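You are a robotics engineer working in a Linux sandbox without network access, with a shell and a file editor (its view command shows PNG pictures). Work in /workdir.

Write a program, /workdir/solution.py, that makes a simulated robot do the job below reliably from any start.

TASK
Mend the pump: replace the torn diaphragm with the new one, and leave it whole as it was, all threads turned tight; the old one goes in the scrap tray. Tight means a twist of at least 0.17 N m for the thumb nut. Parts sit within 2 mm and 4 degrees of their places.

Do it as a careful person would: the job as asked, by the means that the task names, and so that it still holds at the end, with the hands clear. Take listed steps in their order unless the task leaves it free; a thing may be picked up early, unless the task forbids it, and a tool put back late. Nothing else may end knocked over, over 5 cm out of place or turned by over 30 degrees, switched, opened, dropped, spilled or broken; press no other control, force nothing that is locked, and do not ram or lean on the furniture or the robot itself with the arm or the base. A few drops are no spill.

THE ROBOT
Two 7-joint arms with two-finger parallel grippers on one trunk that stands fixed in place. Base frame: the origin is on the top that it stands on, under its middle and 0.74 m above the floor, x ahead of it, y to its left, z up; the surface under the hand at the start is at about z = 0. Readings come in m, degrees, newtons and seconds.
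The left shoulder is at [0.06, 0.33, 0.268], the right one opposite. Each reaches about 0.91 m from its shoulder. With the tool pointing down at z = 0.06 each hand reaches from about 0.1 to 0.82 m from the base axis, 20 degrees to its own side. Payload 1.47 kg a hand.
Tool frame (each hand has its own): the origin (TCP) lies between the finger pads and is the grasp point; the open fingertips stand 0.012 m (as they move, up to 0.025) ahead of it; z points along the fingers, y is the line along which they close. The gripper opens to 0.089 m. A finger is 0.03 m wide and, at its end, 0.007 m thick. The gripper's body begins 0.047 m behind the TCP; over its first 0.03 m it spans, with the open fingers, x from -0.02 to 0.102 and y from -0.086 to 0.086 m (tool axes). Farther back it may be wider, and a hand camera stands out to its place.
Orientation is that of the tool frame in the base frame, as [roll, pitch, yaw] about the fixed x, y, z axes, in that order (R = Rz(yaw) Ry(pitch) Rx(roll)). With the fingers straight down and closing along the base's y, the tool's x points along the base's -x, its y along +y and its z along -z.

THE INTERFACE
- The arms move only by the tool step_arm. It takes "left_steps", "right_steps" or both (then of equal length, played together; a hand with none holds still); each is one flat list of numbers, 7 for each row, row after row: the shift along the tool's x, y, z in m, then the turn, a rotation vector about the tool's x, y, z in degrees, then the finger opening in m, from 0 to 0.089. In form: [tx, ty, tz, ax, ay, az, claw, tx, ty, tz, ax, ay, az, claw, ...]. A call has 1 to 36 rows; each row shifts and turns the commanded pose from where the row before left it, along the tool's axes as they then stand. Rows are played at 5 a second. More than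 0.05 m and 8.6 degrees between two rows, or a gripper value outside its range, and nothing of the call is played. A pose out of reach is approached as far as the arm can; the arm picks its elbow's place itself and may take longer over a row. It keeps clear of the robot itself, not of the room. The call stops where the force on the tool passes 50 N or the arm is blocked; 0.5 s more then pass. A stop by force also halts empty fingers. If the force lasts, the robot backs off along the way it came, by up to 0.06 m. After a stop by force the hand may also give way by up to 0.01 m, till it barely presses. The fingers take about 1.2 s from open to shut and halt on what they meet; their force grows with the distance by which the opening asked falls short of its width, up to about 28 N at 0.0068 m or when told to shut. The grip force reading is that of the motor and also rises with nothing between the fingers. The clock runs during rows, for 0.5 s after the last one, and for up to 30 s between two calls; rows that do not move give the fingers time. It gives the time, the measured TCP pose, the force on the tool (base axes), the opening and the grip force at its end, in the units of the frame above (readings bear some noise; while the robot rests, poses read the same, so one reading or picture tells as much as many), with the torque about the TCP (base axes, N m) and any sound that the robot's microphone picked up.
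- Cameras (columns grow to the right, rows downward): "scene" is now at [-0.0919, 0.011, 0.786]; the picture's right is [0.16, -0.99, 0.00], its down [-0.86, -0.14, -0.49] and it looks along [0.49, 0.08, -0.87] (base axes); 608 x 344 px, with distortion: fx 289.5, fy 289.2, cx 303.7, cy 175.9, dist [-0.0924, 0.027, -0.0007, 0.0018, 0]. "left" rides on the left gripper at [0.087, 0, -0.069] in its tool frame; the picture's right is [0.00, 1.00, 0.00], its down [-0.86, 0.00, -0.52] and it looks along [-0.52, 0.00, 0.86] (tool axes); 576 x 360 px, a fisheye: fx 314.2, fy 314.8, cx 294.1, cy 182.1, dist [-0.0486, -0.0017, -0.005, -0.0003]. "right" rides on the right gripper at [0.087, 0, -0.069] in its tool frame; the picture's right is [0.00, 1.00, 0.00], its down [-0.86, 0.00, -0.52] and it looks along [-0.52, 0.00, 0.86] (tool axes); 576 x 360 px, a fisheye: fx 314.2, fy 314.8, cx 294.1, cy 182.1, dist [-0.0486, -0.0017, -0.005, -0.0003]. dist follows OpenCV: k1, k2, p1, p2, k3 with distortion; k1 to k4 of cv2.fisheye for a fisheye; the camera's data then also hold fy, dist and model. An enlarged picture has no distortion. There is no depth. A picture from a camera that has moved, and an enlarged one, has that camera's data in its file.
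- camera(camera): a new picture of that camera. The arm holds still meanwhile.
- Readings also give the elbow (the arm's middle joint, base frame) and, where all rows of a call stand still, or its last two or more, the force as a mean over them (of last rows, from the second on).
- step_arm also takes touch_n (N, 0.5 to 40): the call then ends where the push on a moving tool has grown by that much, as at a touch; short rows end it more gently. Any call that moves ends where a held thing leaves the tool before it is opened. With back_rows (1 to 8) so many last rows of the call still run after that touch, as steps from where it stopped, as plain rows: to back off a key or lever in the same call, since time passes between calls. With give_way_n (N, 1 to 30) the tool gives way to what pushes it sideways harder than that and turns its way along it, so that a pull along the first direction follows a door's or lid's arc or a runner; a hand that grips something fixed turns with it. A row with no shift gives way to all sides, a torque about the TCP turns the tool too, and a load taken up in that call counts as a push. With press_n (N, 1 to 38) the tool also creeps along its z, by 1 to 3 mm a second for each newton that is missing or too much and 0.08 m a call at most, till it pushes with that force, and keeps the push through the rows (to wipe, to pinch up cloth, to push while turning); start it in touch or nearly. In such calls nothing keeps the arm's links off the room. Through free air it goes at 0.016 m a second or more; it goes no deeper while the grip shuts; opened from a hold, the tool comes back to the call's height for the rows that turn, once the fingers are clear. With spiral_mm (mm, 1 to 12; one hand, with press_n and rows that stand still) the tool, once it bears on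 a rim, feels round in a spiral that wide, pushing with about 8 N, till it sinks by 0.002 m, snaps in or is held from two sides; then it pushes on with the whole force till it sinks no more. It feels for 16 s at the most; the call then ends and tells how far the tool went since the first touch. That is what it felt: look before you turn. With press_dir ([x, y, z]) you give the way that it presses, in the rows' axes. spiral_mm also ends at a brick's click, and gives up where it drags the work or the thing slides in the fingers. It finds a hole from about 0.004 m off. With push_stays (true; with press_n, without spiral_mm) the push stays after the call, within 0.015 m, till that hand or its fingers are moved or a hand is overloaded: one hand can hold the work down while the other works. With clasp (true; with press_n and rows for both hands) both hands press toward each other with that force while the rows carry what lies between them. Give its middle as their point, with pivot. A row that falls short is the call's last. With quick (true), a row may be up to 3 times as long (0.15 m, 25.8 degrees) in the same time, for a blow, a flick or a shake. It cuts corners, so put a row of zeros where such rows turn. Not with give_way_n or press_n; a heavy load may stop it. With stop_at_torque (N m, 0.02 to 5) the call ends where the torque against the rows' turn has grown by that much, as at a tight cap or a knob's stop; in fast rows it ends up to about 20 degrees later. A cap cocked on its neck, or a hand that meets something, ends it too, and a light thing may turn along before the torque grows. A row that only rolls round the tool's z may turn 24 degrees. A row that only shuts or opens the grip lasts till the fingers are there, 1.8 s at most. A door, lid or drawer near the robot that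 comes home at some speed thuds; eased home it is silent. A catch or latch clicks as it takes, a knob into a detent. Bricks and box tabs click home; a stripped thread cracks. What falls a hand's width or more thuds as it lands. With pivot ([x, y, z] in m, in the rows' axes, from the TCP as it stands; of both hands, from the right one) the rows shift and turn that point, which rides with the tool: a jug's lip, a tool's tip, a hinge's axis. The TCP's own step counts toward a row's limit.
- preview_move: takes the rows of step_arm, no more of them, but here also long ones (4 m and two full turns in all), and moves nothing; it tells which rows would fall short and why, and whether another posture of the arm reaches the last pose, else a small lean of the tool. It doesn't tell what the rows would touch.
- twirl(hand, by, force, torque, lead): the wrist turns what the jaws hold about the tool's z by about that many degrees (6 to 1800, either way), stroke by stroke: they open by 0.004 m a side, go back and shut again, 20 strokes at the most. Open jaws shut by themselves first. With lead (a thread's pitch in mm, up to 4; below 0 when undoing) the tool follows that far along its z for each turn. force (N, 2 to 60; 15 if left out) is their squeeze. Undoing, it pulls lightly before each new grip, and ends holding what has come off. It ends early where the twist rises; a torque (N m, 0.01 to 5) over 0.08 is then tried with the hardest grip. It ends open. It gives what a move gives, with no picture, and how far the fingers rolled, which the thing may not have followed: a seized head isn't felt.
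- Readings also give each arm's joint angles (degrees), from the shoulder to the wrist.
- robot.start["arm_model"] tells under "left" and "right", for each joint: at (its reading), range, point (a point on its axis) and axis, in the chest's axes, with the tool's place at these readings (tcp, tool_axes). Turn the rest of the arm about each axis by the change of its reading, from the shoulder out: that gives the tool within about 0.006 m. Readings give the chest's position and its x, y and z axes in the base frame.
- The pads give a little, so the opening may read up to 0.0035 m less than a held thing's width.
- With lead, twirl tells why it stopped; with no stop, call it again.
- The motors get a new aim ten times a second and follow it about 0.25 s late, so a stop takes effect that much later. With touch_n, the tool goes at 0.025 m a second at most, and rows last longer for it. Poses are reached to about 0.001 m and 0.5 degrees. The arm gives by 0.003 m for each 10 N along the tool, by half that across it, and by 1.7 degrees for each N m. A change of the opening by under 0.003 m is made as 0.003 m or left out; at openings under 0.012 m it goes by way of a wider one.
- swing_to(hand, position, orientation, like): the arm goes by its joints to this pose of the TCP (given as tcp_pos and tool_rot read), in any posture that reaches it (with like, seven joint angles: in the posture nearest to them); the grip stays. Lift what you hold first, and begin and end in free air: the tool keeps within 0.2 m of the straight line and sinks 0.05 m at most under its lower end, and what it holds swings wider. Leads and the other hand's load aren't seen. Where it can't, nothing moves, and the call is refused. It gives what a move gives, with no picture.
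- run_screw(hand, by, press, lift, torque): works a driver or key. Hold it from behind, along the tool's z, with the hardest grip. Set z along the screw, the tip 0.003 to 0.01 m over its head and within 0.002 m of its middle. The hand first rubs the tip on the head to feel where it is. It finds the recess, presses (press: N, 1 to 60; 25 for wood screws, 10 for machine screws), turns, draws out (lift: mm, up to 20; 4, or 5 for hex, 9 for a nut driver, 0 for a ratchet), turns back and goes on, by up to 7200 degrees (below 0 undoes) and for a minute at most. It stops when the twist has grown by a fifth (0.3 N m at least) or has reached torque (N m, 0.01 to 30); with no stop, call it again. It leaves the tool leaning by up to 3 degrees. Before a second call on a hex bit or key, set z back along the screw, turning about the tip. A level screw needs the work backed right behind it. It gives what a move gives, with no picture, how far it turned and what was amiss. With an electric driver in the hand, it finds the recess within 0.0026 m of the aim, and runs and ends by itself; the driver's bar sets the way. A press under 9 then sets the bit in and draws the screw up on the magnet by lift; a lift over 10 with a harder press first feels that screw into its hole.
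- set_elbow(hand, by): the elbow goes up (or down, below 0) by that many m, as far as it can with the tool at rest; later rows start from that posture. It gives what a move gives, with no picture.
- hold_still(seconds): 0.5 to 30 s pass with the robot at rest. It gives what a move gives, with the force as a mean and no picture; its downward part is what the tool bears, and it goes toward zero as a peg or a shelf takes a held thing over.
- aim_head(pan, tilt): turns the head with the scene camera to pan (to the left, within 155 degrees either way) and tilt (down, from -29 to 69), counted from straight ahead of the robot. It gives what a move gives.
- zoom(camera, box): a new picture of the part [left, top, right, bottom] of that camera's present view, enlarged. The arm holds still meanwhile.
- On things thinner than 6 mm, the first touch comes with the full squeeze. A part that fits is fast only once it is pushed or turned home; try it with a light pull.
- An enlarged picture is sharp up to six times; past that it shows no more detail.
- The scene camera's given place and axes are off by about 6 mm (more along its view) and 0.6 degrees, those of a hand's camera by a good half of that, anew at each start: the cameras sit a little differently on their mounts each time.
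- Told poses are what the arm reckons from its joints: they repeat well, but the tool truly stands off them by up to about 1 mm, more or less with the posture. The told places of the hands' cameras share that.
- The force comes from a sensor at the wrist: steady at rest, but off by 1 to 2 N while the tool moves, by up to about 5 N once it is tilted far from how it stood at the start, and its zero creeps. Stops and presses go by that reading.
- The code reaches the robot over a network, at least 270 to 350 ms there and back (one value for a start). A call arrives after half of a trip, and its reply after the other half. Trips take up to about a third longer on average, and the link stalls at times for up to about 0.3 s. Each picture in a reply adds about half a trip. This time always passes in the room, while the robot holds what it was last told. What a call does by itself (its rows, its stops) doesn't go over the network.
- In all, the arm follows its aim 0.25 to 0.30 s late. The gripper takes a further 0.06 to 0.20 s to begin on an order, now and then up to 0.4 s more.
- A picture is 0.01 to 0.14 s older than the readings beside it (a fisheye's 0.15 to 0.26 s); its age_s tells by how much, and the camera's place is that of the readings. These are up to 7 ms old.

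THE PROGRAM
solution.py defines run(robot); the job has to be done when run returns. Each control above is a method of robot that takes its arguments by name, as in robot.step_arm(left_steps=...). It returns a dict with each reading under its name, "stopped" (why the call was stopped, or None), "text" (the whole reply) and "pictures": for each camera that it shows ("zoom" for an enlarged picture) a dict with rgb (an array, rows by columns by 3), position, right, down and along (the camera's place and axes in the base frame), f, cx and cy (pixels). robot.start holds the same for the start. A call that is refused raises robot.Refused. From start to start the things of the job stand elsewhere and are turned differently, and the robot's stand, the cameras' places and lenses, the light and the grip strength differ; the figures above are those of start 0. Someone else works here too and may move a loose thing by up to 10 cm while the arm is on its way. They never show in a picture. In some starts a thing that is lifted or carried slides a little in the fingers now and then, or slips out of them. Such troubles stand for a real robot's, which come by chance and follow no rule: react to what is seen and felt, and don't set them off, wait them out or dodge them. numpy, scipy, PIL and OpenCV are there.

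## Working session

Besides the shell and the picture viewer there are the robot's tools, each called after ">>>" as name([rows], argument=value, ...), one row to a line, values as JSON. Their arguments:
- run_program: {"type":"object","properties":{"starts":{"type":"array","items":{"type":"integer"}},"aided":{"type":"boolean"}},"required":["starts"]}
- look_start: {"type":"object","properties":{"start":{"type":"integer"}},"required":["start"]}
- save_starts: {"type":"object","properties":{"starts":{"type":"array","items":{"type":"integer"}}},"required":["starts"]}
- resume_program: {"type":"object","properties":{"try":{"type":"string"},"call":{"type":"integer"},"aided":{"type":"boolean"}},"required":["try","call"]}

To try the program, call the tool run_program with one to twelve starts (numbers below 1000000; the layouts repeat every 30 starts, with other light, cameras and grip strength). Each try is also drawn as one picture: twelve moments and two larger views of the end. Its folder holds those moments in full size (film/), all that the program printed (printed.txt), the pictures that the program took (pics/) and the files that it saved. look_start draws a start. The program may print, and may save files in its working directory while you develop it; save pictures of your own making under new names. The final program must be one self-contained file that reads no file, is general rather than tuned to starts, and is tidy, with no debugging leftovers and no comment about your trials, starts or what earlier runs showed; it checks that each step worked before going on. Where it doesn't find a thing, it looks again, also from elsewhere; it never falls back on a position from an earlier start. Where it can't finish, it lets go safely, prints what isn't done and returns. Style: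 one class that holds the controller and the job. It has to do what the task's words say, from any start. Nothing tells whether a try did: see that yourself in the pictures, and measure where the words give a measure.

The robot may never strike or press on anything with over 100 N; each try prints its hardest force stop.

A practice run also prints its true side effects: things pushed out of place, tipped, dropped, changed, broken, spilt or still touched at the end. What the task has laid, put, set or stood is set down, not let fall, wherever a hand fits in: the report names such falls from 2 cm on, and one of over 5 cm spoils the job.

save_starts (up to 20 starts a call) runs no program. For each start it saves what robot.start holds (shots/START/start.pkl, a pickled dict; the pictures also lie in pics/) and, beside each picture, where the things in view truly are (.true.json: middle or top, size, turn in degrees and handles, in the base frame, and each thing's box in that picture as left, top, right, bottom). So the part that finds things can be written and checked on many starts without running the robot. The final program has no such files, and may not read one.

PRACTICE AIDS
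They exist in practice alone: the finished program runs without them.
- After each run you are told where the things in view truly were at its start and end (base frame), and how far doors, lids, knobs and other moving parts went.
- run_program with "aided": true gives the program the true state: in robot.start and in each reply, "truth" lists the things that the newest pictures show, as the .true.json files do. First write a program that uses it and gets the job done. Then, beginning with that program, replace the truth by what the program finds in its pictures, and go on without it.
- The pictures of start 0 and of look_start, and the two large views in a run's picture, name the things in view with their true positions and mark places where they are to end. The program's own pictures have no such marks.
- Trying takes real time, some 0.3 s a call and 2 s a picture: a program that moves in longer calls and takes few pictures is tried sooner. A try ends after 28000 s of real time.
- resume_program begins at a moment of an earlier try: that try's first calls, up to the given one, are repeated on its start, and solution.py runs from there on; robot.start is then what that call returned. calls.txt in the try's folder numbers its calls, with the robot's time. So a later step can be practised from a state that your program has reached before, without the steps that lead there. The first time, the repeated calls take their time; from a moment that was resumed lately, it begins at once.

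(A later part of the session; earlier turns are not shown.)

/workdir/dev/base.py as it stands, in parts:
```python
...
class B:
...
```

>>> run_program(starts=[25], aided=true)

```text
start 25: the program ran to its end; ended at 126 s after 139 calls; force stops 0; side effects: none; picture: runs/013_start25/film.png
truly, at the start (base frame, m): new diaphragm middle [0.256, -0.15, 0.007], turned -139.0 degrees; valve plate middle [0.298, -0.03, 0.06], turned -90.0 degrees; pump head middle [0.298, -0.03, 0.079], turned -90.0 degrees; thumb nut middle [0.298, -0.001, 0.095], turned -90.0 degrees; thumb nut middle [0.298, -0.059, 0.095], turned -90.0 degrees; scrap tray top [0.368, -0.175, 0.004], turned -90.0 degrees; pump leaflet middle [0.591, -0.02, 0.133], turned -89.0 degrees; knurled nut middle [0.318, 0.272, 0.014], turned -90.0 degrees; knurled nut middle [0.258, 0.272, 0.014], turned -90.0 degrees; scrap tray middle [0.368, -0.175, 0.011], turned -90.0 degrees; small fan middle [0.418, 0.345, 0.008], turned -90.0 degrees; heat sink middle [0.288, 0.343, 0.019], turned -90.0 degrees
truly, at the end (base frame, m): new diaphragm middle [0.256, -0.15, 0.007], turned -139.0 degrees; valve plate middle [0.298, -0.03, 0.06], turned -90.0 degrees; pump head middle [0.298, -0.03, 0.079], turned -90.0 degrees; thumb nut middle [0.298, -0.001, 0.095], turned -90.0 degrees; thumb nut middle [0.298, -0.059, 0.095], turned -90.0 degrees; scrap tray top [0.368, -0.175, 0.004], turned -90.0 degrees; heat sink middle [0.288, 0.343, 0.019], turned -90.0 degrees; processor middle [0.468, 0.469, 0.021], turned -90.0 degrees; small fan middle [0.418, 0.345, 0.008], turned -90.0 degrees; mainboard test stand middle [0.308, 0.54, 0.021], turned -90.0 degrees; knurled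 nut middle [0.318, 0.272, 0.014], turned -90.0 degrees; graphics card middle [0.462, 0.573, 0.04], turned -90.0 degrees; knurled nut middle [0.258, 0.272, 0.014], turned -90.0 degrees; mainboard leaflet middle [0.621, 0.54, 0.133], turned -90.0 degrees; scrap tray middle [0.368, -0.175, 0.011], turned -90.0 degrees
15 m and 6.0 degrees; another post', 'ok']
left 0.368 -0.275 ['ok', 'left hand would fall short: row 6, 7, 8, 9, 10, 11 (row 6: joint 7 at its end (1 is at the shoulder); short by 0.015 m and 5.0 degrees; another postur', 'ok']
left 0.2 -0.2 ['ok', 'ok', 'ok']
left 0.2 0.2 ['ok', 'left hand would fall short: row 11 (row 11: joint 2, 7 at its end (1 is at the shoulder); short by 0.025 m and 0.0 degrees; another posture of the arm', 'ok']
{'stopped': None, 'text': 'every row is in reach', 'every row is in reach': '', 'truth': [{'name': 'new diaphragm', 'centre': [0.256, -0.15, 0.007], 'size': [0.042, 0.042, 0.014], 'yaw': -139.0, 'tilt': 0, 'foot_top_z': [0.0, 0.014]}, {'name': 'valve plate', 'centre': [0.298, -0.03, 0.06], 'size': [0.074, 0.054, 0.02], 'yaw': -90.0, 'tilt': 0, 'foot_top_z': [0.05, 0.07]}, {'name': 'pump head', 'centre': [0.298, -0.03, 0.079], 'size': [0.1, 0.054, 0.018], 'yaw': -90.0, 'tilt': 0, 'foot_top_z': [0.07, 0.088]}, {'name': 'thumb nut', 'centre': [0.298, -0.001, 0.095], 'size': [0.025, 0.025, 0.015], 'yaw': -90.0, 'tilt': 0, 'foot_top_z': [0.088, 0.103]}, {'name': 'thumb nut', 'centre': [0.298, -0.059, 0.095], 'size': [0.025, 0.025, 0.015], 'yaw': -90.0, 'tilt': 0, 'foot_top_z': [0.088, 0.103]}, {'name': 'scrap tray', 'top': [0.368, -0.175, 0.004], 'size': [0.1, 0.076], 'yaw': -90.0}, {'name': 'scrap tray', 'centre': [0.368, -0.175, 0.011], 'size': [0.11, 0.085, 0.022], 'yaw': -90.0, 'tilt': 0, 'foot_top_z': [0.0, 0.022]}, {'name': 'pump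 leaflet', 'centre': [0.591, -0.02, 0.133], 'size': [0.42, 0.193, 0.265], 'yaw': -89.0, 'tilt': 0, 'foot_top_z': [0.0, 0.265]}, {'name': 'knurled nut', 'centre': [0.318, 0.272, 0.014], 'size': [0.02, 0.02, 0.028], 'yaw': -90.0, 'tilt': 0, 'foot_top_z': [0.0, 0.028]}, {'name': 'knurled nut', 'centre': [0.258, 0.272, 0.014], 'size': [0.02, 0.02, 0.028], 'yaw': -90.0, 'tilt': 0, 'foot_top_z': [0.0, 0.028]}, {'name': 'heat sink', 'centre': [0.288, 0.343, 0.019], 'size': [0.054, 0.134, 0.038], 'yaw': -90.0, 'tilt': 0, 'foot_top_z': [0.0, 0.038]}, {'name': 'small fan', 'centre': [0.418, 0.345, 0.008], 'size': [0.05, 0.05, 0.015], 'yaw': -90.0, 'tilt': 0, 'foot_top_z': [0.0, 0.015]}], 'pictures': {}}
move [ 0.298 -0.03   0.3  ] | t 121.5 left [0.2982, -0.0294, 0.3015] [-180.0, -0.1, 179.8] F [-0.5, 0.0, -0.3] T [0.0, -0.08, 0.01] gap 0.0889 0.1 q7 -107.8 
move [0.33 0.42 0.35] | t 125.7 left [0.3306, 0.4211, 0.3508] [-179.8, -0.1, 179.9] F [-0.2, 0.1, 0.0] T [-0.01, -0.04, 0.01] gap 0.0889 0.0 q7 -137.1
```

```bash
cd /workdir; d=$(ls -d runs/* | tail -1); ls $d; grep -E "^(left|right) " $d/printed.txt | sed -e 's/hand would fall short//g; s/the arm would meet the robot.s body/BODY/g; s/no clear posture reaches the last pose from here/NOP/g' | cut -c1-330; grep "^{" $d/printed.txt | cut -c1-300 | head -1; cat > t2.py <<E
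import pickle,numpy as np
from scipy.spatial.transform import Rotation as Rot
np.set_printoptions(precision=4,suppress=True,linewidth=200)
for e in pickle.load(open('$d/log.pkl','rb')):
    h=e['cam']
    if h=='scene': continue
    d=e['read'];p=e['pic']; R=Rot.from_euler('xyz',d[h+'_tool_rot'],degrees=True).as_matrix()
    print(h,R.T@(p['position']-d[h+'_tcp_pos']),R.T@p['along'],R.T@p['right'],d[h+'_joint angles'])
E
python3 t2.py
```

```text
calls.txt
film
film.png
log.pkl
pics
printed.txt
solution.py
right 0.042 0.136 ['ok', 'right : row 7 (row 7: the arm would meet the other arm; short by 0.022 m and 6.0 degrees; another posture of the arm reaches the ', 'ok']
right 0.076 0.121 ['ok', 'ok', 'right : row 6, 7, 8, 9, 10, 11 (row 6: joint 1, 7 at its end (1 is at the shoulder); short by 0.019 m and 6.0 degrees; another po']
right 0.135 0.178 ['ok', 'ok', 'ok']
right 0.187 0.179 ['ok', 'ok', 'ok']
right 0.234 0.255 ['ok', 'ok', 'ok']
right 0.157 -0.184 ['ok', 'ok', 'ok']
right 0.1 -0.072 ['ok', 'ok', 'ok']
right 0.147 -0.024 ['ok', 'ok', 'ok']
right 0.144 -0.007 ['ok', 'ok', 'ok']
right 0.414 0.126 ['ok', 'ok', 'right : row 5, 6, 7, 8, 9, 10 (row 5: joint 1, 7 at its end (1 is at the shoulder); short by 0.01 m and 4.0 degrees; another post']
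right 0.368 -0.275 ['ok', 'ok', 'right : row 6, 7, 8, 9, 10, 11 (row 6: joint 2, 7 at its end (1 is at the shoulder); short by 0.038 m and 13.0 degrees; another p']
right 0.2 -0.2 ['ok', 'ok', 'right : row 10 (row 10: joint 2, 7 at its end (1 is at the shoulder); short by 0.025 m and 0.0 degrees; another posture of the ar']
right 0.2 0.2 ['ok', 'ok', 'ok']
left 0.042 0.136 ['ok', 'ok', 'ok']
left 0.076 0.121 ['ok', 'ok', 'ok']
left 0.135 0.178 ['left : row 11 (row 11: joint 2, 4 at its end (1 is at the shoulder); short by 0.023 m and 0.0 degrees; another posture of the arm', 'left : row 11 (row 11: joint 2, 4 at its end (1 is at the shoulder); short by 0.022 m and 0.0 degrees; another posture of the arm', 'left : row 11 (row 11: joint 2, 4 at its end 
left 0.187 0.179 ['ok', 'ok', 'ok']
left 0.234 0.255 ['ok', 'left : row 6, 7, 8, 9, 10, 11 (row 6: joint 2, 7 at its end (1 is at the shoulder); short by 0.008 m and 2.0 degrees; another pos', 'ok']
left 0.157 -0.184 ['ok', 'ok', 'ok']
left 0.1 -0.072 ['ok', 'left : row 8, 9, 10 (row 8: joint 1 at its end (1 is at the shoulder); short by 0.013 m and 0.0 degrees; another posture of the a', 'ok']
left 0.147 -0.024 ['ok', 'ok', 'ok']
left 0.144 -0.007 ['ok', 'ok', 'ok']
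left 0.414 0.126 ['ok', 'left : row 5, 6, 7, 8, 9, 10 (row 5: joint 2, 7 at its end (1 is at the shoulder); short by 0.015 m and 6.0 degrees; another post', 'ok']
left 0.368 -0.275 ['ok', 'left : row 6, 7, 8, 9, 10, 11 (row 6: joint 7 at its end (1 is at the shoulder); short by 0.015 m and 5.0 degrees; another postur', 'ok']
left 0.2 -0.2 ['ok', 'ok', 'ok']
left 0.2 0.2 ['ok', 'left : row 11 (row 11: joint 2, 7 at its end (1 is at the shoulder); short by 0.025 m and 0.0 degrees; another posture of the arm', 'ok']
{'stopped': None, 'text': 'every row is in reach', 'every row is in reach': '', 'truth': [{'name': 'new diaphragm', 'centre': [0.256, -0.15, 0.007], 'size': [0.042, 0.042, 0.014], 'yaw': -139.0, 'tilt': 0, 'foot_top_z': [0.0, 0.014]}, {'name': 'valve plate', 'centre': [0.298, -0.03, 0.06], 'size': [
right [ 0.0867 -0.0007 -0.0688] [-0.517  -0.0003  0.856 ] [-0.0004  1.      0.    ] [88.9, -18.2, -35.0, 137.0, -12.1, 58.5, -118.5]
right [ 0.0863 -0.0003 -0.0692] [-0.5172 -0.0004  0.8559] [-0.0005  1.      0.0001] [89.0, -12.2, -36.8, 142.2, -9.8, 47.9, -120.7]
right [ 0.0861  0.0004 -0.0691] [-0.5176 -0.0009  0.8556] [-0.0004  1.      0.0008] [76.2, -16.2, -23.2, 137.3, -7.5, 57.7, -32.4]
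right [ 0.0862  0.     -0.0692] [-0.5165  0.0001  0.8563] [-0.0009  1.     -0.0006] [75.8, -10.7, -23.8, 142.2, -5.9, 47.8, -33.6]
right [ 0.0869  0.0004 -0.069 ] [-0.5172 -0.0004  0.8559] [-0.0007  1.      0.    ] [65.5, -15.2, -13.2, 137.2, -3.9, 57.6, 54.9]
right [ 0.0869  0.0006 -0.0692] [-0.5172 -0.0003  0.8558] [-0.0006  1.     -0.0001] [64.9, -10.1, -13.2, 142.3, -2.8, 47.5, 53.9]
right [ 0.0871 -0.0001 -0.0693] [-0.5168 -0.0014  0.8561] [-0.0013  1.      0.0009] [116.3, -29.5, -58.4, 135.6, -27.9, 63.8, -175.2]
right [ 0.0873 -0.0004 -0.0692] [-0.518  -0.0008  0.8554] [-0.0008  1.      0.0005] [127.9, -33.5, -72.3, 139.8, -38.3, 58.2, -168.4]
left [ 0.0868 -0.0003 -0.07  ] [-0.5169 -0.0009  0.856 ] [-0.0015  1.      0.0002] [59.5, -5.6, -2.9, 127.8, -0.3, 57.8, -123.2]
left [ 0.087  -0.0002 -0.0698] [-0.5168 -0.0006  0.8562] [-0.0011  1.     -0.    ] [59.0, -1.0, -2.6, 132.6, 0.0, 48.4, -123.4]
left [ 0.0871  0.0002 -0.0703] [-0.5169 -0.0009  0.856 ] [-0.0013  1.      0.0003] [54.6, -5.6, 1.9, 127.9, 0.0, 57.5, -33.8]
left [ 0.0871  0.0001 -0.07  ] [-0.5168 -0.0009  0.856 ] [-0.0012  1.      0.0003] [54.2, -1.1, 2.3, 132.7, -0.2, 48.2, -33.7]
left [ 0.0864  0.0003 -0.0701] [-0.5178  0.      0.8555] [ 0.0001  1.     -0.0001] [49.9, -5.8, 6.4, 128.1, 0.8, 57.5, 55.7]
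left [ 0.0865  0.0004 -0.07  ] [-0.5175 -0.0002  0.8557] [-0.0002  1.      0.0001] [49.5, -1.1, 6.9, 132.7, 0.2, 48.2, 56.1]
left [ 0.0865 -0.0003 -0.0698] [-0.518  -0.0009  0.8554] [-0.0005  0.9999  0.0007] [135.1, -21.4, -72.9, 126.7, -23.3, 62.0, -175.2]
left [ 0.0865 -0.0002 -0.0696] [-0.5176 -0.0006  0.8556] [-0.0006  0.9999  0.0003] [147.4, -28.3, -86.1, 130.6, -34.4, 56.8, -167.7]
```

```bash
cd /workdir; cat > geo.py <<'E'
import numpy as np, cv2, pickle, json
from scipy.spatial.transform import Rotation as Rot
np.set_printoptions(precision=4,suppress=True,linewidth=200)
def pose(p=(0,0,0),rv=(0,0,0)):
    T=np.eye(4); T[:3,:3]=Rot.from_rotvec(rv,degrees=True).as_matrix(); T[:3,3]=p; return T
MOUNT=pose((0.0867,0,-0.0695),(0,-31.13,0))@pose(rv=(0,0,90))
def tool(d,h):
    T=np.eye(4); T[:3,:3]=Rot.from_euler('xyz',d[h+'_tool_rot'],degrees=True).as_matrix(); T[:3,3]=d[h+'_tcp_pos']; return T
def told(p):
    T=np.eye(4); T[:3,:3]=np.stack([p['right'],p['down'],p['along']],1); T[:3,3]=p['position']; return T
def load(d):
    out=[]
    for e in pickle.load(open(d+'/log.pkl','rb')):
        e['pic']['rgb']=cv2.imdecode(e['pic']['rgb'],1); out.append(e)
    return out
def box(c,s):
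    c=np.array(c)/1e3; h=np.array(s)/2e3; P=[];T=[];A=[];B=[]; I=np.eye(3)
    for a in range(3):
        b,d=(a+1)%3,(a+2)%3
        for sb in(-1,1):
            for sd in(-1,1):
                for t in np.arange(-h[a]+0.002,h[a]-0.0019,0.002):
                    P.append(c+I[a]*t+I[b]*sb*h[b]+I[d]*sd*h[d]);T.append(I[a]);A.append(I[b]*sb);B.append(I[d]*sd)
    return np.stack([P,T,A,B],1)
def ring(c,r,up=1,rim=True):
    a=np.linspace(0,2*np.pi,max(16,int(r*4)),endpoint=False); rad=np.stack([np.cos(a),np.sin(a),0*a],1); n=np.tile([0,0,up],(len(a),1))
    return np.stack([np.array(c)/1e3+rad*r/1e3,np.cross([0,0,1],rad),n,rad if rim else n],1)
def proj(p,T,P):
    Q=P@T[:3,:3].T+T[:3,3]; return Q[...,:2]/Q[...,2:]*p['f']+[p['cx'],p['cy']]
def vis(M,T):
    eye=np.linalg.inv(T)[:3,3]; v=eye-M[:,0]
    return M[np.maximum((v*M[:,2]).sum(1),(v*M[:,3]).sum(1))>0]
def match(p,T,M,R):
    if 'J' not in p:
        g=cv2.GaussianBlur(p['rgb'].astype(np.float32),(0,0),1.2); p['J']=(cv2.Sobel(g,-1,1,0)/8,cv2.Sobel(g,-1,0,1)/8)
    uv=proj(p,T,M[:,0]); t=proj(p,T,M[:,0]+1e-4*M[:,1])-uv; t/=np.linalg.norm(t,axis=1,keepdims=True); n=t[:,::-1]*[1,-1]
    o=np.arange(-R,R+.01,.25); S=(uv[:,None]+n[:,None]*o[:,None]).astype(np.float32)
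    gx,gy=[cv2.remap(j,S[...,0],S[...,1],cv2.INTER_CUBIC) for j in p['J']]
    r=np.linalg.norm(gx*n[:,0,None,None]+gy*n[:,1,None,None],axis=2)
    k=np.argmax(r*np.exp(-.5*(o/R)**2*.5),1); s=r[np.arange(len(k)),k]
    w=s/(s+4)*((k>0)&(k<len(o)-1))
    return uv+n*o[k][:,None],n,w
def draw(p,T,M,im=None,col=(0,255,0),sc=1):
    if im is None: im=cv2.resize(p['rgb'][...,::-1],None,fx=sc,fy=sc,interpolation=cv2.INTER_CUBIC)
    for u,v in (proj(p,T,M[:,0])+.5)*sc-.5:
        if 0<=u<im.shape[1] and 0<=v<im.shape[0]: im[int(u+.5)%im.shape[0],int(v+.5)%im.shape[1]]=col
    return im
E
cat > t3.py <<'E'
from geo import *
from scipy.optimize import least_squares
L=load('runs/013_start25')
def model(d):
    return np.concatenate([box((0,0,79),(d[0],d[1],18))]+[ring((0,s*d[2],d[3]),d[4]) for s in(-1,1)]+[ring((0,s*d[2],d[3]),d[5],rim=False) for s in(-1,1)])
print(MOUNT)
for h in ('right','left'):
  for mode in ('tcp','told'):
    V=[e for e in L if e['cam']==h]
    base=[tool(e['read'],h)@MOUNT if mode=='tcp' else told(e['pic']) for e in V]
    d0=np.array([54,74,29,103,12,3.3]); M0=model(d0)
    x=np.zeros(16)
    def TT(x,b): return np.linalg.inv(b@pose(x[:3]/1e3,x[3:6]))@pose(np.array([.298,-.03,0])+x[6:9]/1e3,(0,0,x[9]))
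    def M(x):
        d=d0+x[10:]; m=M0.copy(); nb=len(box((0,0,79),(54,74,18)))
        m[:nb,0,0]*=d[0]/54; m[:nb,0,1]*=d[1]/74
        k=nb
        for r0,r in((12,d[4]),(3.3,d[5])):
            for s in(-1,1):
                n=len(ring((0,0,0),r0)); m[k:k+n,0]=(m[k:k+n,0]-np.array([0,s*29,103])/1e3)*r/r0+np.array([0,s*d[2],d[3]])/1e3; k+=n
        return m
    for R in (25,16,10,6,4,3,2,2):
        obs=[]
        for e,b in zip(V,base):
            T=TT(x,b); m=M(x); eye=np.linalg.inv(T)[:3,3]; v=eye-m[:,0]; k=np.maximum((v*m[:,2]).sum(1),(v*m[:,3]).sum(1))>0
            obs.append((k,)+match(e['pic'],T,m[k],R))
        def res(x):
            m=M(x)
            return np.concatenate([((proj(e['pic'],TT(x,b),m[k,0])-q)*n).sum(1)*w for e,b,(k,q,n,w) in zip(V,base,obs)]+[x[10:]*(100 if R>4 else .1)])
        x=least_squares(res,x,loss='cauchy',f_scale=R/3).x
    print(h,mode,x.round(2),'med',np.median(np.abs(res(x))))
    if mode=='tcp':
        pickle.dump(x,open(f'cal25_{h}.pkl','wb'))
        if h=='right': cv2.imwrite('pics/m.png',np.hstack([draw(V[i]['pic'],TT(x,base[i]),vis(M(x),TT(x,base[i]))) for i in (1,3)]))
E
python3 t3.py
```

```text
[[ 0.     -0.856  -0.517   0.0867]
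 [ 1.      0.      0.      0.    ]
 [ 0.     -0.517   0.856  -0.0695]
 [ 0.      0.      0.      1.    ]]
right tcp [-30.26  -0.19   0.03   0.03  10.34 -16.86   0.12   0.09  -3.3   20.1    0.26   0.46   0.23   0.17   0.61  -0.03] med 0.2099087300440036
right told [ -0.55 -13.31  12.49  -0.02   0.6   -0.66   0.05  -0.58 -20.23   1.14  -0.04   0.05   0.09  -0.     0.56  -0.04] med 0.20600677604228243
left tcp [ -7.7  -12.71  20.74   0.36   3.88  -6.58   0.1    0.02 -24.3    7.55  -0.37  -0.35  -0.05  -0.13   0.53  -0.1 ] med 0.19943845779600927
left told [ 21.05  11.99 -16.24   0.49  -5.83   9.72  -0.39  -0.24  19.6  -11.46  -0.06   0.04   0.08   0.02   0.58  -0.08] med 0.1845482452483317
```

View /workdir/pics/m.png

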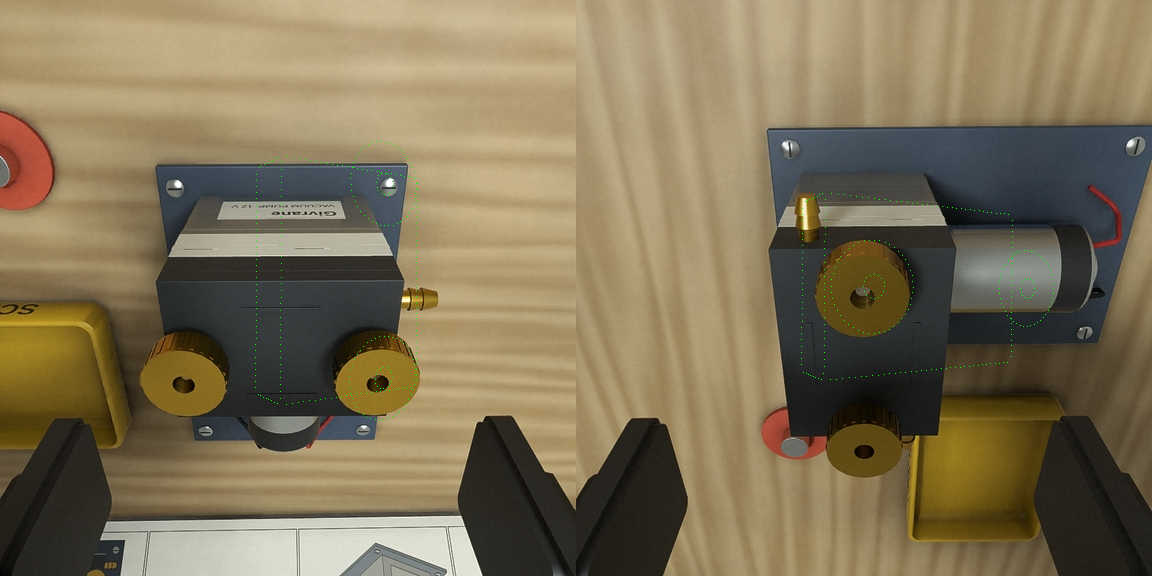

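```bash
cd /workdir; sed -i 's/im\[int(u+.5)%im.shape\[0\],int(v+.5)%im.shape\[1\]\]/im[int(v+.5)%im.shape[0],int(u+.5)%im.shape[1]]/' geo.py
sed -i 's/+\[x\[10:\]\*(100 if R>4 else .1)\])/+[x[10:]*(100 if R>4 else .1)]+[np.repeat([x[8]*.1,x[9]*.3],400)])/' t3.py; python3 t3.py | tail -4
cat > t4.py <<'E'
from geo import *
# top views at given heights, to read dimensions
L=load('runs/013_start25'); h='right'; x=pickle.load(open('cal25_right.pkl','rb'))
V=[e for e in L if e['cam']==h]
def TT(e): return np.linalg.inv(tool(e['read'],h)@MOUNT@pose(x[:3]/1e3,x[3:6]))@pose(np.array([.298,-.03,0])+x[6:9]/1e3,(0,0,x[9]))
def view(e,o,a,b,ra,rb,s=4):
    A,B=np.meshgrid(np.arange(*ra,1/s),np.arange(rb[1],rb[0],-1/s)); P=(np.array(o)+A[...,None]*np.array(a)+B[...,None]*np.array(b))/1e3
    uv=proj(e['pic'],TT(e),P).astype(np.float32); im=cv2.remap(e['pic']['rgb'][...,::-1].copy(),uv[...,0],uv[...,1],2)
    for k in range(ra[0]//10*10+10,ra[1],10):
        cv2.line(im,((k-ra[0])*s,0),((k-ra[0])*s,9999),(0,255,0) if k%50==0 else (90,120,90),1) if k%50==0 else cv2.line(im,((k-ra[0])*s,0),((k-ra[0])*s,12),(0,255,0),1); cv2.putText(im,str(k),((k-ra[0])*s+1,22),0,.35,(255,255,0))
    for k in range(rb[0]//10*10+10,rb[1],10):
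        cv2.line(im,(0,(rb[1]-k)*s),(9999 if k%50==0 else 12,(rb[1]-k)*s),(0,255,0),1); cv2.putText(im,str(k),(14,(rb[1]-k)*s),0,.35,(255,255,0))
    return im
ims=[view(V[i],(0,0,4),(1,0,0),(0,1,0),(-55,135),(-65,65)) for i in (0,4,2,6)]
cv2.imwrite('pics/m.png',np.vstack([np.hstack(ims[:2]),np.hstack(ims[2:])]))
E
python3 t4.py
```

```text
right tcp [ 1.25 -2.89 -5.36 -0.   -0.01  0.31 -0.17 -0.12  0.01  0.05  0.21  0.4   0.21  0.15  0.61 -0.04] med 0.015439096967223821
right told [ 1.23 -2.83 -4.77 -0.02  0.02  0.31  0.02 -0.61 -0.07 -0.   -0.03  0.02  0.08  0.02  0.56 -0.04] med 0.006997446718443046
left tcp [ 3.76 -0.37 -0.07  0.38  0.02 -0.12 -0.01  0.06 -0.09  0.01 -0.37 -0.41 -0.07 -0.09  0.52 -0.1 ] med 0.05903390542753667
left told [ 3.69 -0.28 -0.93  0.46  0.07 -0.09 -0.27 -0.31  0.08 -0.02 -0.04  0.12  0.11  0.01  0.6  -0.08] med 0.009050463906970011
```

View /workdir/pics/m.png

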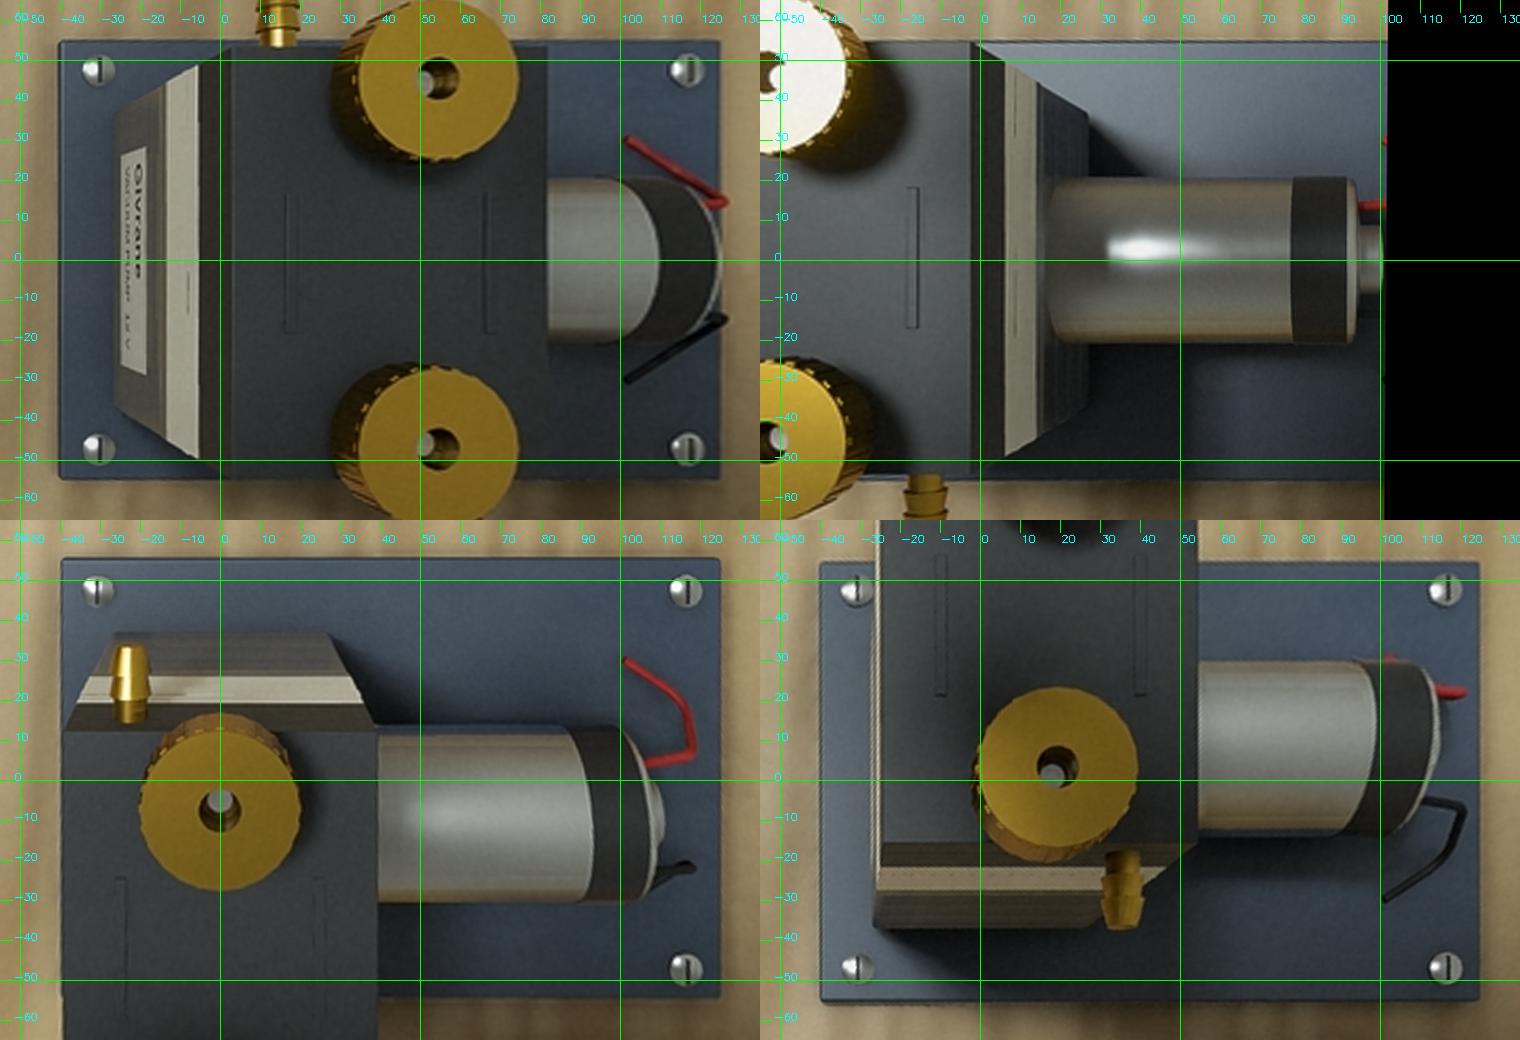

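```bash
cd /workdir; cat > t5.py <<'E'
from geo import *
from scipy.optimize import least_squares
def P(n):
    import glob
    f=glob.glob(f'runs/0*_start0/pics/{n}_zoom.json')[0]; p=json.load(open(f)); p['rgb']=cv2.imread(f[:-4]+'png')[...,::-1].copy(); return p
V=[(P(n),top) for n,top in (('015',88),('019',88),('158',88),('161',88),('173',70),('187',50),('205',50),('219',50),('073',88))]
def TT(x,p): return np.linalg.inv(told(p)@pose(x[:3]/1e3,x[3:6]))@pose(np.array([.248,.02,0])+x[6:9]/1e3,(0,0,x[9]))
x=np.zeros(10)
for R in (30,25,16,10,6,4,3,2,2):
    obs=[]
    for p,top in V:
        m=box((0,0,top-9),(54,74,18)); m=m[m[:,0,2]>top/1e3-1e-4]
        m=vis(np.concatenate([m,box((42.5,0,2),(165,110,4))]),TT(x,p)); m=m[m[:,0,2]>0.0039]
        obs.append((m,)+match(p,TT(x,p),m,R))
    def res(x): return np.concatenate([((proj(p,TT(x,p),m[:,0])-q)*n).sum(1)*w for (p,_),(m,q,n,w) in zip(V,obs)]+[np.repeat([x[8]*.1,x[9]*.3],400)])
    x=least_squares(res,x,loss='cauchy',f_scale=R/3).x
print(x); pickle.dump(x,open('cal0.pkl','wb'))
def view(p,o,a,b,ra,rb,s=6):
    A,B=np.meshgrid(np.arange(*ra,1/s),np.arange(rb[1],rb[0],-1/s)); Q=(np.array(o)+A[...,None]*np.array(a)+B[...,None]*np.array(b))/1e3
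    uv=proj(p,TT(x,p),Q).astype(np.float32); im=cv2.remap(p['rgb'][...,::-1].copy(),uv[...,0],uv[...,1],2)
    for k in range(ra[0]//5*5+5,ra[1],5):
        cv2.line(im,((k-ra[0])*s,0),((k-ra[0])*s,9999 if k==0 else 8),(0,255,0),1)
        if k%10==0: cv2.putText(im,str(k),((k-ra[0])*s+1,22),0,.35,(255,255,0))
    for k in range(rb[0]//5*5+5,rb[1],5):
        cv2.line(im,(0,(rb[1]-k)*s),(9999 if k==0 else 8,(rb[1]-k)*s),(0,255,0),1)
        if k%10==0: cv2.putText(im,str(k),(14,(rb[1]-k)*s),0,.35,(255,255,0))
    return im
X,Y,Z=np.eye(3)
ims=[view(P('205'),(0,0,50),X,Y,(-40,40),(-40,40)),view(P('173'),(0,0,80),X,Y,(-40,40),(-40,40)),view(P('187'),(0,0,60),X,Y,(-40,40),(-40,40)),
 view(P('187'),(0,-29,0),X,Z,(-40,40),(35,115)),view(P('173'),(0,-11,0),X,Z,(-40,40),(35,115)),view(P('015'),(0,20,79),X,Y,(-40,40),(-40,40))]
cv2.imwrite('pics/m.png',np.vstack([np.hstack(ims[:3]),np.hstack(ims[3:])]))
E
python3 t5.py
```

```text
[ 0.0818  0.5925 -6.8491 -0.3677  0.1689 -0.3526  0.6906 -0.7948  0.9758  0.5639]
```

View /workdir/pics/m.png

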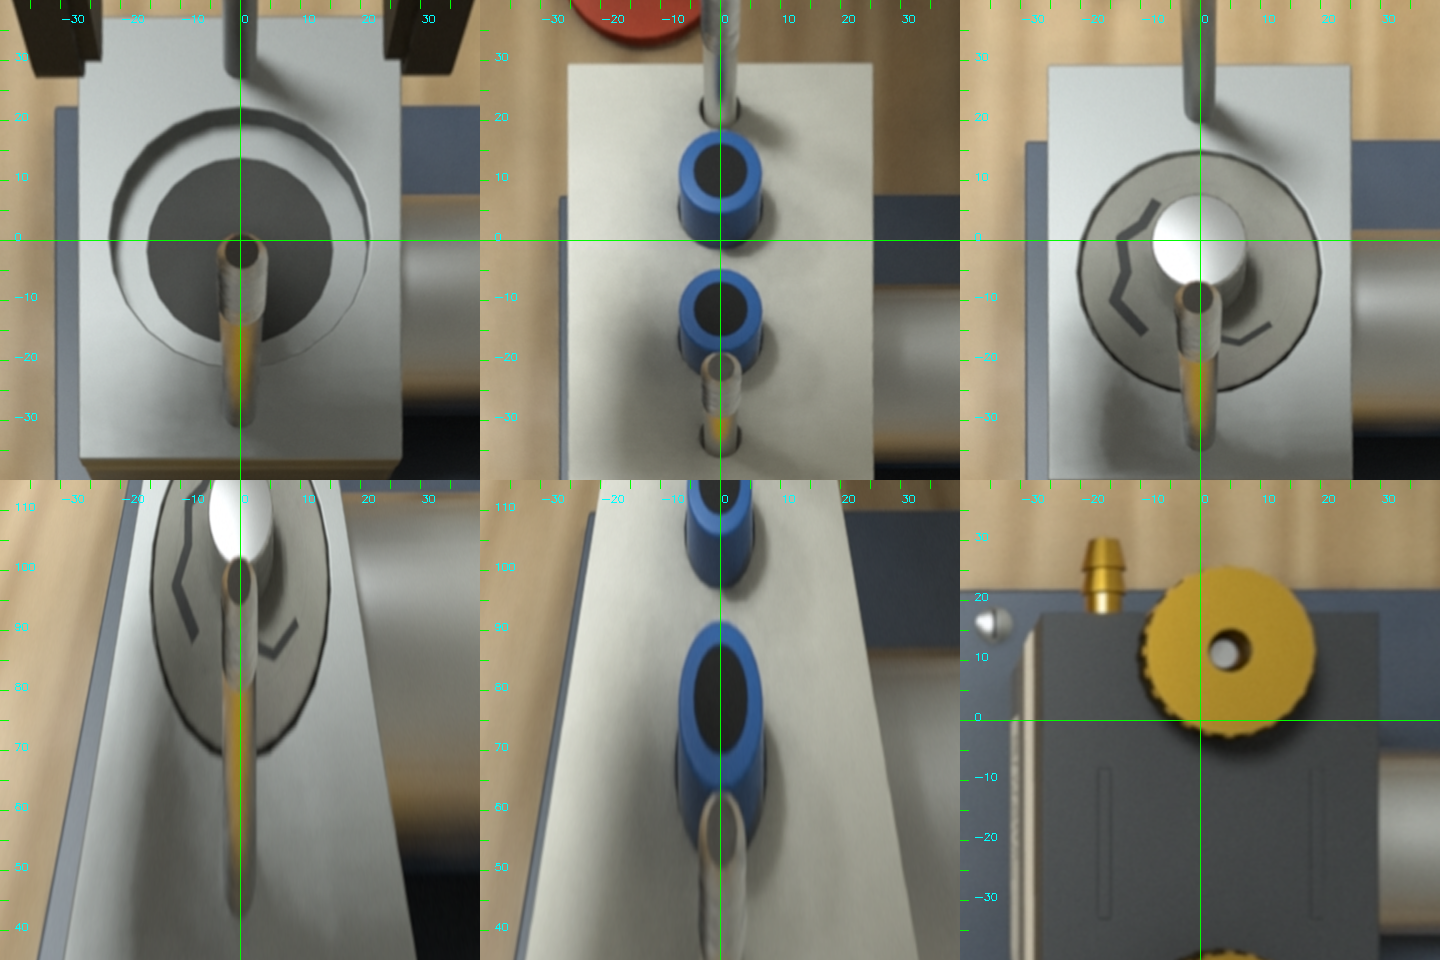

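```bash
cd /workdir; ls; ls dev runs; cat dev/base.py; cat dev/log.py
```

```text
cal0.pkl
cal25_left.pkl
cal25_right.pkl
dev
geo.py
mont.py
pics
runs
shots
solution.py
start0
summ.py
t1.py
t2.py
t3.py
t4.py
t5.py
dev:
base.py
e1.py
e10.py
e11.py
e2.py
e3.py
e4.py
e5.py
e6.py
e7.py
e8.py
e9.py
log.py

runs:
003_start0
004_start0
005_start0
006_start0
007_start0
008_start0
009_start0
010_start0
011_start0
012_start0
013_start25
import numpy as np, cv2, pickle
from scipy.spatial.transform import Rotation as Rot
DOWN = np.diag([-1.0, 1.0, -1.0])
def rz(d): return Rot.from_euler('z', d, degrees=True).as_matrix()
def ry(d): return Rot.from_euler('y', d, degrees=True).as_matrix()
def rx(d): return Rot.from_euler('x', d, degrees=True).as_matrix()
class B:
    def __init__(s, robot):
        s.r = robot; s.last = robot.start
        s.grip = {h: min(0.089, robot.start[h+'_finger_gap']) for h in ('left','right')}
        s.cmd = {h: s.pose(h) for h in s.grip}
    def pose(s, h):
        return np.array(s.last[h+'_tcp_pos']), Rot.from_euler('xyz', s.last[h+'_tool_rot'], degrees=True).as_matrix()
    def call(s, name, **k):
        r = getattr(s.r, name)(**k)
        if 'left_tcp_pos' in r: s.last = r
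        return r
    def rows(s, h, p, R, grip, step=0.03, turn=8.0):
        p0, R0 = s.cmd[h]
        if R is None: R = R0
        p = np.array(p, float)
        rv = Rot.from_matrix(R0.T @ R).as_rotvec()
        n = int(max(1, np.ceil(np.linalg.norm(p-p0)/step), np.ceil(np.degrees(np.linalg.norm(rv))/turn)))
        out = []
        for i in range(n):
            Ri = R0 @ Rot.from_rotvec(rv*i/n).as_matrix()
            out.append(list(Ri.T @ (p-p0)/n) + list(np.degrees(rv)/n) + [grip])
        return out
    def move(s, h, p, R=None, grip=None, step=0.03, turn=8.0, show=True, **k):
        if grip is not None: s.grip[h] = grip
        rows = s.rows(h, p, R, s.grip[h], step, turn)
        for i in range(0, len(rows), 36):
            r = s.call('step_arm', **{h+'_steps': [float(v) for row in rows[i:i+36] for v in row]}, **k)
            if r['stopped']: break
        s.cmd[h] = s.pose(h) if r['stopped'] else (np.array(p,float), s.cmd[h][1] if R is None else R)
        if show: s.show(h, 'move %s' % np.round(p,4))
        return r
    def show(s, h, tag=''):
        r = s.last
        print(tag, '| t', r['clock'], h, r[h+'_tcp_pos'], r[h+'_tool_rot'], 'F', r[h+'_wrist_force'], 'T', r[h+'_wrist_torque'], 'gap', r[h+'_finger_gap'], r[h+'_grasp_force'], 'q7', r[h+'_joint angles'][6], (r['stopped'] or '')[:60])
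    def jaw(s, h, g):
        s.grip[h] = g
        r = s.call('step_arm', **{h+'_steps': [0,0,0,0,0,0,g]})
        s.show(h, 'jaw %g' % g)
        return r
    def roll(s,h,deg,g,dz=0,n=None,**k):
        n = n or int(np.ceil(abs(deg)/24)); s.grip[h]=g
        r=s.call('step_arm', **{h+'_steps':[0,0,dz/n,0,0,deg/n,g]*n}, **k)
        p,R=s.cmd[h]
        s.cmd[h] = s.pose(h) if r['stopped'] or 'press_n' in k else (p+R[:,2]*dz, R@rz(deg))
        s.show(h,'roll %d'%deg); return r
    def lookat(s, h, target, dist, az, el):
        """camera at distance from target; az = heading of the view, el = view's angle below level"""
        R = rz(az) @ ry(el-58.83) @ DOWN
        al = R @ np.array([-0.5177, 0, 0.8555])
        cam = np.array(target) - dist*al
        return cam - R @ np.array([0.087, 0, -0.069]), R
def extra(r): return [l for l in r['text'].split('\n') if not l.startswith(('left_','right_','chest','head','clock'))]
def tr(r, *names): return [(t['name'],t.get('centre'),t.get('yaw'),t.get('tilt')) for t in r.get('truth',[]) if 'centre' in t and any(n in t['name'] for n in names)]


_real_run = run
def run(robot):
    import pickle
    log = []
    class Spy:
        start = robot.start
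        Refused = robot.Refused
        last = robot.start
        def __getattr__(self, name):
            def f(**k):
                r = getattr(robot, name)(**k)
                if 'left_tcp_pos' in r: Spy.last = r
                for c, p in (r.get('pictures') or {}).items():
                    q = dict(p); q['rgb'] = cv2.imencode('.png', p['rgb'])[1]
                    log.append(dict(cam=k.get('camera'), pic=q, truth=r.get('truth'), read={a: b for a, b in Spy.last.items() if a not in ('pictures', 'text', 'truth', 'arm_model')}))
                return r
            return f
    try:
        _real_run(Spy())
    finally:
        pickle.dump(log, open('log.pkl', 'wb'))
```

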